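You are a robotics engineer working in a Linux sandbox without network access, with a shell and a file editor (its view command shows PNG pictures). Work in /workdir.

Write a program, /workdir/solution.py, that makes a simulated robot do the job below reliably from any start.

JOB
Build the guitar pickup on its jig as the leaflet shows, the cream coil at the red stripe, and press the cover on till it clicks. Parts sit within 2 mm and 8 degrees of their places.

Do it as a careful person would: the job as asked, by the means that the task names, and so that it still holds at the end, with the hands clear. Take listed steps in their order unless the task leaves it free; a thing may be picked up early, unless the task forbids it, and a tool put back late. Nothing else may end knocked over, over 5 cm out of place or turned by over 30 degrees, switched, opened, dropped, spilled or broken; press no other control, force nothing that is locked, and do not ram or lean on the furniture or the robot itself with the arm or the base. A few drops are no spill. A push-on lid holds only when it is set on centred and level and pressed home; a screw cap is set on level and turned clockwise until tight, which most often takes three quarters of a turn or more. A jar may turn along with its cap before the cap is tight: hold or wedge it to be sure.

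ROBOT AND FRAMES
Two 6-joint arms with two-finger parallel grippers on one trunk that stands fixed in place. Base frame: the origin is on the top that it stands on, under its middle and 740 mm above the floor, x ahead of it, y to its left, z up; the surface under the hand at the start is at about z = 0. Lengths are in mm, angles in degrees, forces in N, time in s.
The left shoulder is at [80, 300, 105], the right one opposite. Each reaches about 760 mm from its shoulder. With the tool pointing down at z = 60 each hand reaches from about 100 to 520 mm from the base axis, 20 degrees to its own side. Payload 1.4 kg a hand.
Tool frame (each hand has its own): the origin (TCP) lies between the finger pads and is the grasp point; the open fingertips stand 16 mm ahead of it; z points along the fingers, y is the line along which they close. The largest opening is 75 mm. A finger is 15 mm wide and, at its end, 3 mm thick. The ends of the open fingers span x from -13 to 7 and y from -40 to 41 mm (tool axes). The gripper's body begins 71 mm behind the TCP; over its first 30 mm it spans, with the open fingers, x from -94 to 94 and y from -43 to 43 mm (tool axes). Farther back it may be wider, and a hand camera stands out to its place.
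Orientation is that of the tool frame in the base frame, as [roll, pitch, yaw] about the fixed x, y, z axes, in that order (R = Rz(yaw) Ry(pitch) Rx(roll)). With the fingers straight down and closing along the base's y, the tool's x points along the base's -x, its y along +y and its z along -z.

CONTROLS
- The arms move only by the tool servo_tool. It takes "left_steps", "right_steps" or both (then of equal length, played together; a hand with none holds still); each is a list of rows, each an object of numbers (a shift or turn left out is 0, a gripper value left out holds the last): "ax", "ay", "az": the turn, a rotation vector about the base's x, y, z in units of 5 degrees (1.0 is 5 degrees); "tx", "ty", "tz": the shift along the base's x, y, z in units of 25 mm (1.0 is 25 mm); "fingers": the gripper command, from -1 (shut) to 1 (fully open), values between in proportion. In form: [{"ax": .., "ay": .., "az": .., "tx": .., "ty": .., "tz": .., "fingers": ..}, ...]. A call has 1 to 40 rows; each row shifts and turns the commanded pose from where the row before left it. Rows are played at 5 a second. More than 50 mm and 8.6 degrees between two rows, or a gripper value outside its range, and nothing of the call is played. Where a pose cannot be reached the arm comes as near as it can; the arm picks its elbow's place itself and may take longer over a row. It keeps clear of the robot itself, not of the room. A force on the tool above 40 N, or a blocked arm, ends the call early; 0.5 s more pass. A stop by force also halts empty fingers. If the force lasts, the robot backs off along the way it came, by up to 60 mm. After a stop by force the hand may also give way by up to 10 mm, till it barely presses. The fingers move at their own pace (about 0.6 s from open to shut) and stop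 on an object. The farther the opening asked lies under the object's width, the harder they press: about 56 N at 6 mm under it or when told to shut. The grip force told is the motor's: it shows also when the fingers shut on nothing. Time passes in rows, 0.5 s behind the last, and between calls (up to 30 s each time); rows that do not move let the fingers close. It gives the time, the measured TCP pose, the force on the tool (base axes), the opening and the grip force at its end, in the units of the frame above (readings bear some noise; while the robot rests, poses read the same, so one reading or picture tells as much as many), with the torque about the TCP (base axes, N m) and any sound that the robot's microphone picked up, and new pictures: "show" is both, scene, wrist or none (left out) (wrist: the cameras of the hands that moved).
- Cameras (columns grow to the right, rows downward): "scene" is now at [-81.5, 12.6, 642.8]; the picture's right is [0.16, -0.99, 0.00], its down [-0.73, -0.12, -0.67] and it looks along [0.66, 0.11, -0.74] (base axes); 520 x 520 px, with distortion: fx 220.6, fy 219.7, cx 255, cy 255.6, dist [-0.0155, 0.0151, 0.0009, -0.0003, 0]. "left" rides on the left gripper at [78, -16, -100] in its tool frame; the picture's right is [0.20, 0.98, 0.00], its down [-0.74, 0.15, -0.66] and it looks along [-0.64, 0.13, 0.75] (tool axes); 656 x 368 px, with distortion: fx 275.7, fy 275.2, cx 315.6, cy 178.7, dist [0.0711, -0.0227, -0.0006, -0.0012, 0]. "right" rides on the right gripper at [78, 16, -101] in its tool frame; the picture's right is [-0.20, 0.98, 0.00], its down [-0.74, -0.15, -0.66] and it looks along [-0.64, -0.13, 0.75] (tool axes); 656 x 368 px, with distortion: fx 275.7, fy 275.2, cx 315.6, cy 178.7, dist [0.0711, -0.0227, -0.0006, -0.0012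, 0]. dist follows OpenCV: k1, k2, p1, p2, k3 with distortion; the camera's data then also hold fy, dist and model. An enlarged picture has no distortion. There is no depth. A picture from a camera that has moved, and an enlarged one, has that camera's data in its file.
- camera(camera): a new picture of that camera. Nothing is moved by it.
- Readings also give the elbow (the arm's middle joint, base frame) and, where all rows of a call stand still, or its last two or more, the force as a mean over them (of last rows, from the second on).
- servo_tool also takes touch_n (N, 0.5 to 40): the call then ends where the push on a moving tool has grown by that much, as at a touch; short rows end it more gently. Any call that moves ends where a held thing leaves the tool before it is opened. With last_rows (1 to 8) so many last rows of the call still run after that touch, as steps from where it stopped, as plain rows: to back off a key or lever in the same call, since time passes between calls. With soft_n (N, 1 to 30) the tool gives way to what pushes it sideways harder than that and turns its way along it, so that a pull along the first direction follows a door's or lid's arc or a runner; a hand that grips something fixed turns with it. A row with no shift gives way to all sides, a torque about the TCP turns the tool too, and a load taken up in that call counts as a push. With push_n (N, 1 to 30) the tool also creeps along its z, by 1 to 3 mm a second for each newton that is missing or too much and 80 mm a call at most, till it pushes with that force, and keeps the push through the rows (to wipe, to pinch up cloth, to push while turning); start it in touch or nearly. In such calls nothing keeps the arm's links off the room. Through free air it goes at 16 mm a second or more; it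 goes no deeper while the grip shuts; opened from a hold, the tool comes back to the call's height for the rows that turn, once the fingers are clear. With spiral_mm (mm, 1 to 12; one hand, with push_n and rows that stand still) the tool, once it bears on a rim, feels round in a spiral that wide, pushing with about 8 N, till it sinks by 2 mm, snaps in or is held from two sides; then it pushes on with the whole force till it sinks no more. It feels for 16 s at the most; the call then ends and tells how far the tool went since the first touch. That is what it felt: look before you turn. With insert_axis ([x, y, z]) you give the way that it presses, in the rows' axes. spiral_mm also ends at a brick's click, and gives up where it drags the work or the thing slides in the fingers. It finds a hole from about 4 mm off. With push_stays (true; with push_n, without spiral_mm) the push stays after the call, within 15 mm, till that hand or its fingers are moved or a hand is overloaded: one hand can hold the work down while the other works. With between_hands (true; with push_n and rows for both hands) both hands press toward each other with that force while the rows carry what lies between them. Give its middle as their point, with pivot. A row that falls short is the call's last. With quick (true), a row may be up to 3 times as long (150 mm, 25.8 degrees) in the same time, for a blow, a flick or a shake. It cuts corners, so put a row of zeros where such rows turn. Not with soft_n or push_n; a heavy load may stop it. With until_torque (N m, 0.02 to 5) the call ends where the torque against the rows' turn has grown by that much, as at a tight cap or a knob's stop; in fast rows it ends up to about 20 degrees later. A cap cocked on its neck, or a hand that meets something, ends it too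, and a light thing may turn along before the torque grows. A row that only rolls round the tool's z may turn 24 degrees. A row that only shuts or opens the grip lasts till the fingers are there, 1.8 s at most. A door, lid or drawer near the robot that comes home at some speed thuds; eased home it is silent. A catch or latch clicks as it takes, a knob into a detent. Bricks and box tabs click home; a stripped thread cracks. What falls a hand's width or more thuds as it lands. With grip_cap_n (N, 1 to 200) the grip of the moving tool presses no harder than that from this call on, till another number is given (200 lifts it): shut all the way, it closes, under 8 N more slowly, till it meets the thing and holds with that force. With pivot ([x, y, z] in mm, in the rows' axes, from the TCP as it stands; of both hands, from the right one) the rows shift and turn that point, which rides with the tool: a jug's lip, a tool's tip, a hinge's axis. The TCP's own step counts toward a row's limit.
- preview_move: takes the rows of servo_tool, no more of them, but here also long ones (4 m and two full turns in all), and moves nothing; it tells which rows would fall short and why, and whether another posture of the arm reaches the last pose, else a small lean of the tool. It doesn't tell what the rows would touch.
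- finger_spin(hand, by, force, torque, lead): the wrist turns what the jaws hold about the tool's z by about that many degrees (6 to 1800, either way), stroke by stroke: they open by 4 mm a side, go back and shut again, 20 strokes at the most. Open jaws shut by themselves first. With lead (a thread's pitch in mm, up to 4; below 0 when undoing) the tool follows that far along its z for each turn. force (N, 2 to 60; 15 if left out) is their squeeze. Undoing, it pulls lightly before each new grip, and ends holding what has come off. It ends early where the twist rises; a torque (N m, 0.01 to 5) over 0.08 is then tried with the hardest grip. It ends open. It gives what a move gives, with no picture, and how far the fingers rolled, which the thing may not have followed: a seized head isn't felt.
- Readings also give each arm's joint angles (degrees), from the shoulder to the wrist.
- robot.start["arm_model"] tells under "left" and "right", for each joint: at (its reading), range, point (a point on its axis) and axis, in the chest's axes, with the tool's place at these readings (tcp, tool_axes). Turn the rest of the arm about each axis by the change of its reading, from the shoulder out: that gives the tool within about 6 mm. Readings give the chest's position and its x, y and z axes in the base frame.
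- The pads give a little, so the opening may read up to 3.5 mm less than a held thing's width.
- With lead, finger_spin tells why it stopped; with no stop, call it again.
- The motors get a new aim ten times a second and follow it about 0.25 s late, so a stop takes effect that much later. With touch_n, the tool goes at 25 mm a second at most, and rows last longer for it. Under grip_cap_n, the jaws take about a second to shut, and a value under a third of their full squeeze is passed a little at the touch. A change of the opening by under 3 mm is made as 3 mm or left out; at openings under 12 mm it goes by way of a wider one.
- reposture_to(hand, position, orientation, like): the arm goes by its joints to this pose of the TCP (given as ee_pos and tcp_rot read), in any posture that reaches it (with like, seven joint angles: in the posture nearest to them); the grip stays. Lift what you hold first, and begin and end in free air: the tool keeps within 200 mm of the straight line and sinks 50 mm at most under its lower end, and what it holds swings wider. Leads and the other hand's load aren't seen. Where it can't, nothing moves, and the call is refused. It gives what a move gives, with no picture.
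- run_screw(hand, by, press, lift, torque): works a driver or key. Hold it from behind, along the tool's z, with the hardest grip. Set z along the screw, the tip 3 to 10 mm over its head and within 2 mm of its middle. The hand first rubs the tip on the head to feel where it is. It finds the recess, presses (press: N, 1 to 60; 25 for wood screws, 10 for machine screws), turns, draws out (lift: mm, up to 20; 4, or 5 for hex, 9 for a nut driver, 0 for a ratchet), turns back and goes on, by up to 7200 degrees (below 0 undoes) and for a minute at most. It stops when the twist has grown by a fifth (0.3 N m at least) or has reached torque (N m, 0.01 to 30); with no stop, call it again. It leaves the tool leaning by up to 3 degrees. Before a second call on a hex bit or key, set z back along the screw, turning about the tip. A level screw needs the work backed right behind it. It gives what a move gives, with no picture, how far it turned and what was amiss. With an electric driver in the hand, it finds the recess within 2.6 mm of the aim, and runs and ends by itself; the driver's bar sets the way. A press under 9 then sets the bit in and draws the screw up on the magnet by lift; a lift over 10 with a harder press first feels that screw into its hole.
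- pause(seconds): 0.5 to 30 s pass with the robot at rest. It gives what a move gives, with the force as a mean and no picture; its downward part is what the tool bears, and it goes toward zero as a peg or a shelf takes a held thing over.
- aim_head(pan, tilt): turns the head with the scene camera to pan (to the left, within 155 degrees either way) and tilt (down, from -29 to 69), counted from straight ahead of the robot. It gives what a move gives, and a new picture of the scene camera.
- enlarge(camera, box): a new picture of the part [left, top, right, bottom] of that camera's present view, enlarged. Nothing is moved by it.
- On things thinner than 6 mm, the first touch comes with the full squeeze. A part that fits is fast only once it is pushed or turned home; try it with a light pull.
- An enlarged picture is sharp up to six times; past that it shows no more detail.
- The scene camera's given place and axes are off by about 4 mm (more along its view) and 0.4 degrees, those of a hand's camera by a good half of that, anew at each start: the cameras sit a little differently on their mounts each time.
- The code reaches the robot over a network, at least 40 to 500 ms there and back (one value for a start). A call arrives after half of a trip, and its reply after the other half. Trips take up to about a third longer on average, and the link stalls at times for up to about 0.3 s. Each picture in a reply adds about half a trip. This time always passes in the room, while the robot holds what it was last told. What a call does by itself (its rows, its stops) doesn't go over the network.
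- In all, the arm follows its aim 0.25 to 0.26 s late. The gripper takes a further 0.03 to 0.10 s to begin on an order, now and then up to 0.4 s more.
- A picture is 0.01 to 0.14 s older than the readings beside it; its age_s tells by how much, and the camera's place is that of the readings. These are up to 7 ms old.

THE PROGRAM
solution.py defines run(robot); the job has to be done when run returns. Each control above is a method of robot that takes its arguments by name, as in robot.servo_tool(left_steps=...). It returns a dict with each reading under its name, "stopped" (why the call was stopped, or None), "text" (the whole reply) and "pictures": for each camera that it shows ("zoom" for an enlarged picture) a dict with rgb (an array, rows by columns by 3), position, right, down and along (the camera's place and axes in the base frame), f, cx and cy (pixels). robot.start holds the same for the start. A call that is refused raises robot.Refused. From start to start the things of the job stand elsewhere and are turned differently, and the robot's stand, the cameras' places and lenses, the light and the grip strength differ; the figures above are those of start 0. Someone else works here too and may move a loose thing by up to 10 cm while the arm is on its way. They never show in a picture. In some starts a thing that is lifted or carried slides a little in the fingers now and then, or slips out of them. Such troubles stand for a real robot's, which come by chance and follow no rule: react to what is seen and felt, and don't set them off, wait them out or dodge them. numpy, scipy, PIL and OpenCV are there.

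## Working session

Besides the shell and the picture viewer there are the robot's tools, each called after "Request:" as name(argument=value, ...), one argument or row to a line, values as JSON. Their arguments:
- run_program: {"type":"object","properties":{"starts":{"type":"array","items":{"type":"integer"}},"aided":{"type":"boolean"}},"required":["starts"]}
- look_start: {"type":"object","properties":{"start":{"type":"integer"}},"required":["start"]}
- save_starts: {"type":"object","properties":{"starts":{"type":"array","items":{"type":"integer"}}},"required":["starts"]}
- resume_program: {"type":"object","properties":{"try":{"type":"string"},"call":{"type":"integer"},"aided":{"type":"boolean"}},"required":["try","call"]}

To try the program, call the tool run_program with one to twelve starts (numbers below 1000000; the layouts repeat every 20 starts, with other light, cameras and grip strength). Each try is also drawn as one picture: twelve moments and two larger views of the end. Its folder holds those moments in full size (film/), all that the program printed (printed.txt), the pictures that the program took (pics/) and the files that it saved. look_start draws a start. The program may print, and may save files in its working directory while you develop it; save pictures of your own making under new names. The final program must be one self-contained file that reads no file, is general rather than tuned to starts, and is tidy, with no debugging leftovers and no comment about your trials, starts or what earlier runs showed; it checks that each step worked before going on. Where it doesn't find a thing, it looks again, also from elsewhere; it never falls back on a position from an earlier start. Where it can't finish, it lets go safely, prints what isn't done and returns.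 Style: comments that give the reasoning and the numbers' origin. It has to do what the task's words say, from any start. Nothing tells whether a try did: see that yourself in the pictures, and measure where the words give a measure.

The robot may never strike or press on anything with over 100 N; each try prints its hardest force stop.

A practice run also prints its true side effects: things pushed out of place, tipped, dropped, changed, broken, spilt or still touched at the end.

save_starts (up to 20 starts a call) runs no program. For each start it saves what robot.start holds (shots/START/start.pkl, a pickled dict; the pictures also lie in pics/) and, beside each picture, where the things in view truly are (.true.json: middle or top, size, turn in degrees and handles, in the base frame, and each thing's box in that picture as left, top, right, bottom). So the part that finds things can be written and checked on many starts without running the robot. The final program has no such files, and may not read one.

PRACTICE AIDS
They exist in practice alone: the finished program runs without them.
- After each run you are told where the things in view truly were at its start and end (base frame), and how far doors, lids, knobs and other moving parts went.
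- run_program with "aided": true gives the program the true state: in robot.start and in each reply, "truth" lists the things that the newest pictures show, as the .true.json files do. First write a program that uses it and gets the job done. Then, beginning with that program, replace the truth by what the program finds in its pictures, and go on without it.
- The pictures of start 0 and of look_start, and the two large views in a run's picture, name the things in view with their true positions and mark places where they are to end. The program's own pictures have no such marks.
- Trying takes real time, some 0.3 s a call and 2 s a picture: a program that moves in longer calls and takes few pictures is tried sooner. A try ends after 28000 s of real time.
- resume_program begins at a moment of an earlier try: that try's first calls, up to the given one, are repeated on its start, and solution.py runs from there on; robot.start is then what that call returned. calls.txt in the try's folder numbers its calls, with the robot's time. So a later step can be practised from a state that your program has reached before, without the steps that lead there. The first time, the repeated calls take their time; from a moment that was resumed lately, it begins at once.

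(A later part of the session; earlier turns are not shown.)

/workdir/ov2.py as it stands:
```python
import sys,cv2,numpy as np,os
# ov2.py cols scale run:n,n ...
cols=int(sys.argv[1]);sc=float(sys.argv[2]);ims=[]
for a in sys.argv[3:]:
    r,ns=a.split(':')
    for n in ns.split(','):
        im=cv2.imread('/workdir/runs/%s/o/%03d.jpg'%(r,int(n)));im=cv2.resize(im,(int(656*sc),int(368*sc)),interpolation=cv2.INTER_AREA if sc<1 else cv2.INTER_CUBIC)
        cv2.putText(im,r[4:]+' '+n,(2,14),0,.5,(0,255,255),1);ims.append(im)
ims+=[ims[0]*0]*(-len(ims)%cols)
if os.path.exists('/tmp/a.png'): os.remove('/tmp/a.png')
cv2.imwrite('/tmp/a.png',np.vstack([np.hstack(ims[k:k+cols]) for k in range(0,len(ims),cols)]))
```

```bash
cd /workdir; awk '/== 2 spacer try 0/,/== 2 spacer try 3/' runs/036_start26/log.txt | grep -v "nudge\|bias \(left\|right\)" | cut -c1-170 | sed 's/ \+/ /g' | tail -n +12
```

```text
 error [-0.58 -1.02 -0.13 0.57 -0.8 ] h 11.7 miss 1.36
 error [-0.4 -0.74 -0.1 0.45 -0.74] h 11.8 miss 1.00
 look 280 dbias [ 0.05 0.02 -0.04 -0.02 0.14 0.06] coil_board 0.73/96 spacer 0.90/122 sd [0.23 0.19 0.24]
 snap 35
 error [-0.7 -0.92 -0.04 0.65 -0.76] h 11.7 miss 1.34
 error [ 0.26 0.86 0.41 0.41 -0.72] h 12.2 miss 1.06
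 look 280 dbias [ 0.05 0.02 0.05 -0.03 0.13 0.05] coil_board 0.76/99 spacer 0.92/127 sd [0.25 0.2 0.24]
 snap 36
 error [ 0.28 1.15 0.47 0.6 -0.78] h 12.1 miss 1.36
 error [-0.68 -0.28 0.1 0.79 -0.74] h 11.6 miss 0.89
 look 280 dbias [ 0.09 -0.09 0.13 -0.08 0.17 0.07] coil_board 0.77/96 spacer 0.93/123 sd [0.26 0.22 0.24]
 snap 37
 error [-0.53 -0.43 0.08 0.96 -0.72] h 11.7 miss 0.83
 look 280 dbias [-0.04 0.04 -0.04 -0.03 0.12 0.04] coil_board 0.78/84 spacer 0.90/126 sd [0.2 0.18 0.23]
 snap 38
 error [-1.11 -0.62 0.12 1.12 -0.72] h 0.6 miss 0.52
 closed 3.0 4.0
 look 200 dbias [-0.08 0.15 -0.27 0.2 -0.18 -0.08] coil_board 0.75/59 spacer 0.66/64 sd [0.21 0.19 0.21]
 snap 39
 link [ 0.67 0.1 0.73 0.37 0.06 -0.05] 0.66
 held [ 0.04 0. 0.01 0.13 -0.24 -0.02] 0.79 66
 look 0 dbias [ 0.11 -0.6 0.15 0.11 -0.53 0.11] jig 0.78/183 coil_board 0.91/136 baseplate 0.81/254 bobbin 0.88/277 sd [0.38 0.27 0.38]
 snap 40
 error [ 1.76 0.14 -0.36 -0.07 0.46] h 41.7 miss 4.45
 error [ 1.19 -0.5 -0.19 0.01 -0.16] h 11.8 miss 3.24
 held [ 0. -0.03 -0.02 0.03 -0.06 0.14] 0.78 65
 look 200 dbias [-0.16 -0.17 0.27 -0.35 -0.07 0.01] jig 0.81/166 baseplate 0.82/197 sd [0.21 0.19 0.21]
 snap 41
 error [ 0.78 -0.13 -0.37 0.16 0.28] h 11.4 miss 2.00
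 error [ 0.9 -0.67 -0.51 0.32 0.27] h 15.5 miss 2.82
 held [ 0.01 -0.04 -0.02 -0.03 -0.03 0.17] 0.83 64
 look 200 dbias [-0.05 -0.08 0.05 -0.02 -0.03 -0.03] jig 0.80/169 baseplate 0.83/207 sd [0.2 0.19 0.19]
 snap 42
 error [ 0.78 -0.18 -0.54 0.28 0.3 ] h 15.3 miss 2.04
 error [-0.82 -0.47 -0.55 0.57 0.4 ] h 15.5 miss 2.42
 held [ 0.01 0.01 0. -0.14 -0.07 0.15] 0.7 75
 look 200 dbias [ 0.03 -0.03 0.02 -0.03 -0.02 -0.02] jig 0.80/169 baseplate 0.84/217 sd [0.2 0.19 0.19]
 snap 43
 error [-0.4 -0.55 -0.61 0.48 0.28] h 15.3 miss 1.74
 error [ 0.01 0.55 -0.49 0.19 0.31] h 15.4 miss 1.43
 held [ 0.02 -0.04 -0.01 0.05 -0.15 0.11] 0.79 64
 look 200 dbias [ 0.04 0. 0. -0.04 -0.01 -0.01] jig 0.79/168 baseplate 0.85/210 sd [0.19 0.18 0.19]
 snap 44
 error [ 0.48 0.34 -0.55 0.42 0.25] h 15.4 miss 1.50
 error [-1.37 -0.94 -0.84 0.74 0.31] h 15.2 miss 4.18
 held [-0. -0.04 -0.02 -0.05 -0.04 0.2 ] 0.51 75
 slid? [ 0.3 0.03 -2.18 0.65 9.17 1.5 ] 0.64 64
 SLID
 look 200 dbias [ 0. -0.04 0.09 -0.02 0.02 -0.01] jig 0.80/161 baseplate 0.81/222 sd [0.19 0.18 0.19]
 snap 45
 error [-0.4 0.29 8.81 1.1 1.6 ] h 17.4 miss 6.83
 error [ 0.04 0.58 0.29 0.57 -0.02] h 20.7 miss 1.46
 error [ 0.17 0.04 0.26 0.54 -0.1 ] h 13.4 miss 0.46
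 held [-0.01 0.01 0. 0.02 0. 0.2 ] 0.69 64
 look 200 dbias [-0.14 -0.02 -0.03 0.07 0.05 -0.07] jig 0.84/173 baseplate 0.79/189 sd [0.17 0.18 0.2 ]
 snap 46
 error [-0.21 0.48 0.32 0.56 0.17] h 13.4 miss 1.33
 error [-0.17 0.61 0.24 0.49 0.14] h 13.6 miss 1.58
 held [-0.01 0. -0.01 0.02 0.02 0.17] 0.72 64
 look 200 dbias [ 0.02 -0.01 -0. 0.02 0.03 -0.02] jig 0.84/174 baseplate 0.80/188 sd [0.17 0.17 0.18]
 snap 47
 error [-0.08 0.28 0.32 0.52 0.16] h 13.5 miss 0.76
 held [-0.01 0.01 0. -0.05 0.05 0.04] 0.72 64
 look 200 dbias [-0.11 0.06 -0.1 -0.06 0.04 -0.04] jig 0.73/133 baseplate 0.23/209 sd [0.16 0.2 0.25]
 snap 48
 error [-7.67 -1.08 0.51 1.75 -0.09] h 0.7 miss 7.74
 look 200 dbias [ 0.12 -0.12 0.14 0.02 0. 0.03] jig 0.67/182 baseplate 0.18/228 sd [0.23 0.19 0.25]
 snap 49
 locate [ 0. 0.03 0.01 0.05 -0. 0.08] 0.15
 locate [ 0.2 -0.26 0.21 2.44 -7.85 -0.06] 0.18
 locate [ 0.35 0.32 0.51 0.51 10.22 2.13] 0.17
 locate [ 0.3 -0.26 0.36 1. -16.52 -0.7 ] 0.16
 locate [ 0.33 0.48 0.88 -0.38 18.21 3.36] 0.37
 locate [-0.13 -0.73 1.04 2.69 0.35 0.24] 0.16
 locate [-0.07 0.52 1.73 -2.63 0.47 0.16] 0.17
 locate [ 0.14 -0.32 3.25 8.59 0.32 -0.3 ] 0.15
 locate [ 0.56 -0.13 3.44 -4.7 1.18 2.44] 0.34
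 snap 50
 PLACED [ 0.33 0.48 0.88 -0.38 18.21 3.36] 0.37
TROUBLE the part is not to be seen in its place call 134 
== 2 spacer try 1 call 134 t 177.9 cpu 24
fixtures jig 0.83/224 pole_board 0.92/447 coil_board 0.80/364 [ 0. 0. -0.33 -0.26 0.14 0. ]
MAP spw0.68 boc0.77 bob0.72 co 0.82 pog0.79 pos0.65 pog0.65 pog0.64 pos0.63 pog0.62 pos0.59 pos0.57 pos0.56 pog0.55 pos0.50 pog0.48 pos0.42
 snap 51
 look 0 dbias [ 0.2 0.24 -0.32 0.22 -0.27 0.16] jig 0.71/211 pole_board 0.92/57 coil_board 0.83/191 baseplate 0.35/255 bobbin 0.77/316 sd [0.23 0.15 0.16]
 snap 52
 look 200 dbias [-0.01 -0.02 -0.01 0.03 -0. -0.07] jig 0.73/206 coil_board 0.79/27 baseplate 0.25/262 sd [0.25 0.19 0.21]
 snap 53
 locate [ 0.69 -0.82 0.11 -0.51 0.04 2.32] 0.44
 locate [ 0.84 -1.22 0.51 -2.8 -7.74 1.41] 0.44
 locate [ 0.01 -1.13 0.67 -1.91 12.92 1.64] 0.44
 locate [ 1. -1.23 0.72 -3.18 -14.84 1.38] 0.45
 locate [-0.11 -1.08 0.79 -1.75 19.79 1.78] 0.6
 locate [-0.51 -1.02 1.51 2.3 2.04 0.77] 0.24
 locate [-0.31 -1.21 1.59 -3.24 6.64 0.82] 0.42
 locate [-0.05 -0.93 3.56 7.26 2.13 0.01] 0.23
 locate [-0.62 -1.08 2.87 -6.65 -0.96 -0.65] 0.41
 snap 54
 PLACED [-0.11 -1.08 0.79 -1.75 19.79 1.78] 0.6
 locate [-0.06 0.12 0.01 0.03 -0. -0.03] 0.43
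 locate [-0.08 0.31 0.33 0.7 -1.71 0.21] 0.5
 locate [-0.29 0.41 0.27 0.03 3.04 -0.1 ] 0.45
 locate [ -0.7 0.78 0.57 1.33 -18.45 0.14] 0.57
 locate [ 0.48 0.17 0.63 0.1 19.1 0.11] 0.24
 locate [-0.42 0.27 1.45 3.01 -0.84 0.8 ] 0.5
 locate [-0.46 0.58 1.57 -0.4 -0.72 -0.1 ] 0.47
 locate [-0.44 0.36 3.23 8.01 0.07 -0.39] 0.31
 locate [ 0.22 0.15 3.66 -6.39 2.97 1.02] 0.34
 snap 55
 PLACED [ -0.7 0.78 0.57 1.33 -18.45 0.14] 0.57
== 2 spacer try 2 call 149 t 197.2 cpu 30
grip spacer [ 284.93 -114.07 36.71] [-0.02 0.32 0.95] True right cost 0.7 4.0 11.0 tool [-0.95 -0. -0.32 0.32 0.02 -0.95]
 look 0 dbias [-0.07 0.23 0.14 0.03 0.17 0.02] jig 0.77/183 coil_board 0.86/69 baseplate 0.42/231 bobbin 0.74/286 sd [0.33 0.29 0.47]
 snap 56
 look 280 dbias [ 0.04 0.02 -0.05 0.06 0.05 0.04] jig 0.77/176 spacer 0.46/135 sd [0.3 0.31 0.44]
 snap 57
 revised False [0. 0. 0. 0. 0. 0.] []
 snap 58
== 2 spacer try 3 call 152 t 201.9 cpu 32
```

```bash
cd /workdir; awk '/== 2 spacer try 9/,/== 3 spacer try 1/' runs/036_start26/log.txt | grep -v "bias \(left\|right\)" | cut -c1-170 | sed 's/ \+/ /g' | tail -n 48
```

```text
NOT IN
 nudge [ 0. -2.3 0. 0. 0. 0. ] got [ 0.05 -2.03 0.25 0.56 -1.06 0.03]
 error [-7.26 -1.62 -0.09 2.51 1.21] h 10.9 miss 18.67
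 nudge [ 0. -1.63 0. 0. 0. 0. ] got [-0.07 -1.63 -0.08 0.31 -0.06 0.03]
 error [-6.61 -0.75 0.07 2.26 1.31] h 19.8 miss 16.70
 nudge [ 0. 0. 0. 1.38 -1.44 -1.28] got [-0.03 -0.05 0.03 1.36 -1.36 -1.15]
 error [-0.08 0.41 0.01 0.36 0.16] h 19.4 miss 1.07
 held [-0.01 -0.04 -0.03 -0.33 0.01 -0.03] 0.72 90
 look 200 dbias [ 0.08 0. 0.09 0.1 -0.23 -0.01] jig 0.79/164 baseplate 0.15/226 sd [0.26 0.2 0.26]
 snap 140
 error [ 1.08 0.57 -0.06 -0.17 -0.74] h 18.7 miss 3.19
 nudge [ 0. 1.02 0. -0.35 0.22 0.72] got [ 0.1 1.24 0.03 -0.38 0.3 1.1 ]
 error [ 0.44 -0.25 -0.12 0.32 0.25] h 12.3 miss 1.30
 held [-0.01 -0.06 -0.04 -0.19 -0.06 0.07] 0.88 90
 look 200 dbias [-0.1 -0.03 0.04 -0.05 -0.02 -0.03] jig 0.79/167 baseplate 0.15/209 sd [0.24 0.17 0.23]
 snap 141
 error [ 0.25 -0.03 -0.21 0.44 0.29] h 12.2 miss 0.72
 nudge [0. 3.07 0. 0. 0. 0. ] got [-0.16 2.63 0.04 0.03 -0.08 -0.14]
 held [ 0. -0.05 -0.02 -0.11 0.01 0.1 ] 0.9 58
 look 200 dbias [-0.01 0.05 -0.08 -0.02 -0.09 -0.05] jig 0.78/157 baseplate 0.16/188 sd [0.19 0.21 0.25]
 snap 142
 error [-0.12 0.15 0.04 0.14 0.4 ] h -1.2 miss 0.28
 nudge [ 0. -4.31 0. 0. 0. 0. ] got [ 0.15 -4.4 -0.01 -0.05 0.02 0.01]
 look 200 dbias [-0.05 0.03 -0.01 0.13 -0. -0.07] jig 0.79/174 baseplate 0.17/237 sd [0.25 0.18 0.24]
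 snap 143
 locate [-0.48 -0.67 -0.12 0.35 -0.03 -0.34] 0.79
 locate [-0.29 -0.91 -0.17 -0.57 -4.25 -0.51] 0.8
 locate [-0.6 -0.78 0.06 0.68 2.34 -0.33] 0.77
 locate [ 0.28 -0.96 0.13 -0.34 -15.89 -0.42] 0.76
 locate [-0.81 -1.03 -0.01 -0.71 8.21 -0.78] 0.65
 locate [-0.66 -0.36 1.34 4.68 -1.74 0.36] 0.79
 locate [-0.26 -0.05 1.2 -5.74 -7.25 -1.01] 0.77
 locate [-0.91 -0.44 3.16 7.99 -2.42 0.78] 0.78
 locate [-0.53 -0.88 2.82 -6.99 -7. -1.11] 0.74
 snap 144
 PLACED [-0.48 -0.67 -0.12 0.35 -0.03 -0.34] 0.79
== 3 spacer try 0 call 369 t 490.2 cpu 70
NO GRIP; inspecting [198.04 125.35 2. ]
 look 0 dbias [ 0.28 1.19 -4.42 2.59 -0.24 0.27] jig 0.73/106 coil_board 0.87/312 baseplate 0.40/131 bobbin 0.75/251 bobbin 0.72/309 sd [0.31 0.36 0.5 ]
 snap 145
 look 280 dbias [ 0.11 -0.08 -0.45 0.59 -0.11 0.04] coil_board 0.80/92 bobbin 0.85/310 sd [0.51 0.46 0.59]
 snap 146
 found bobbin [ 0.19 0.98 -0.27 0.33 0.26 -0.02] 0.85
 look 280 dbias [ 0.03 0.06 -0.05 0.04 0.04 0.06] coil_board 0.81/97 spacer 0.42/24 sd [0.71 0.53 0.83]
 snap 147
 revised False [0. 0. 0. 0. 0. 0.] []
 snap 148
== 3 spacer try 1 call 374 t 503.9 cpu 72
```

```bash
cd /workdir; python3 ov2.py 3 1.0 036_start26:43,44,45,46,47,48,49,52,53
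```

```text
(no output)
```

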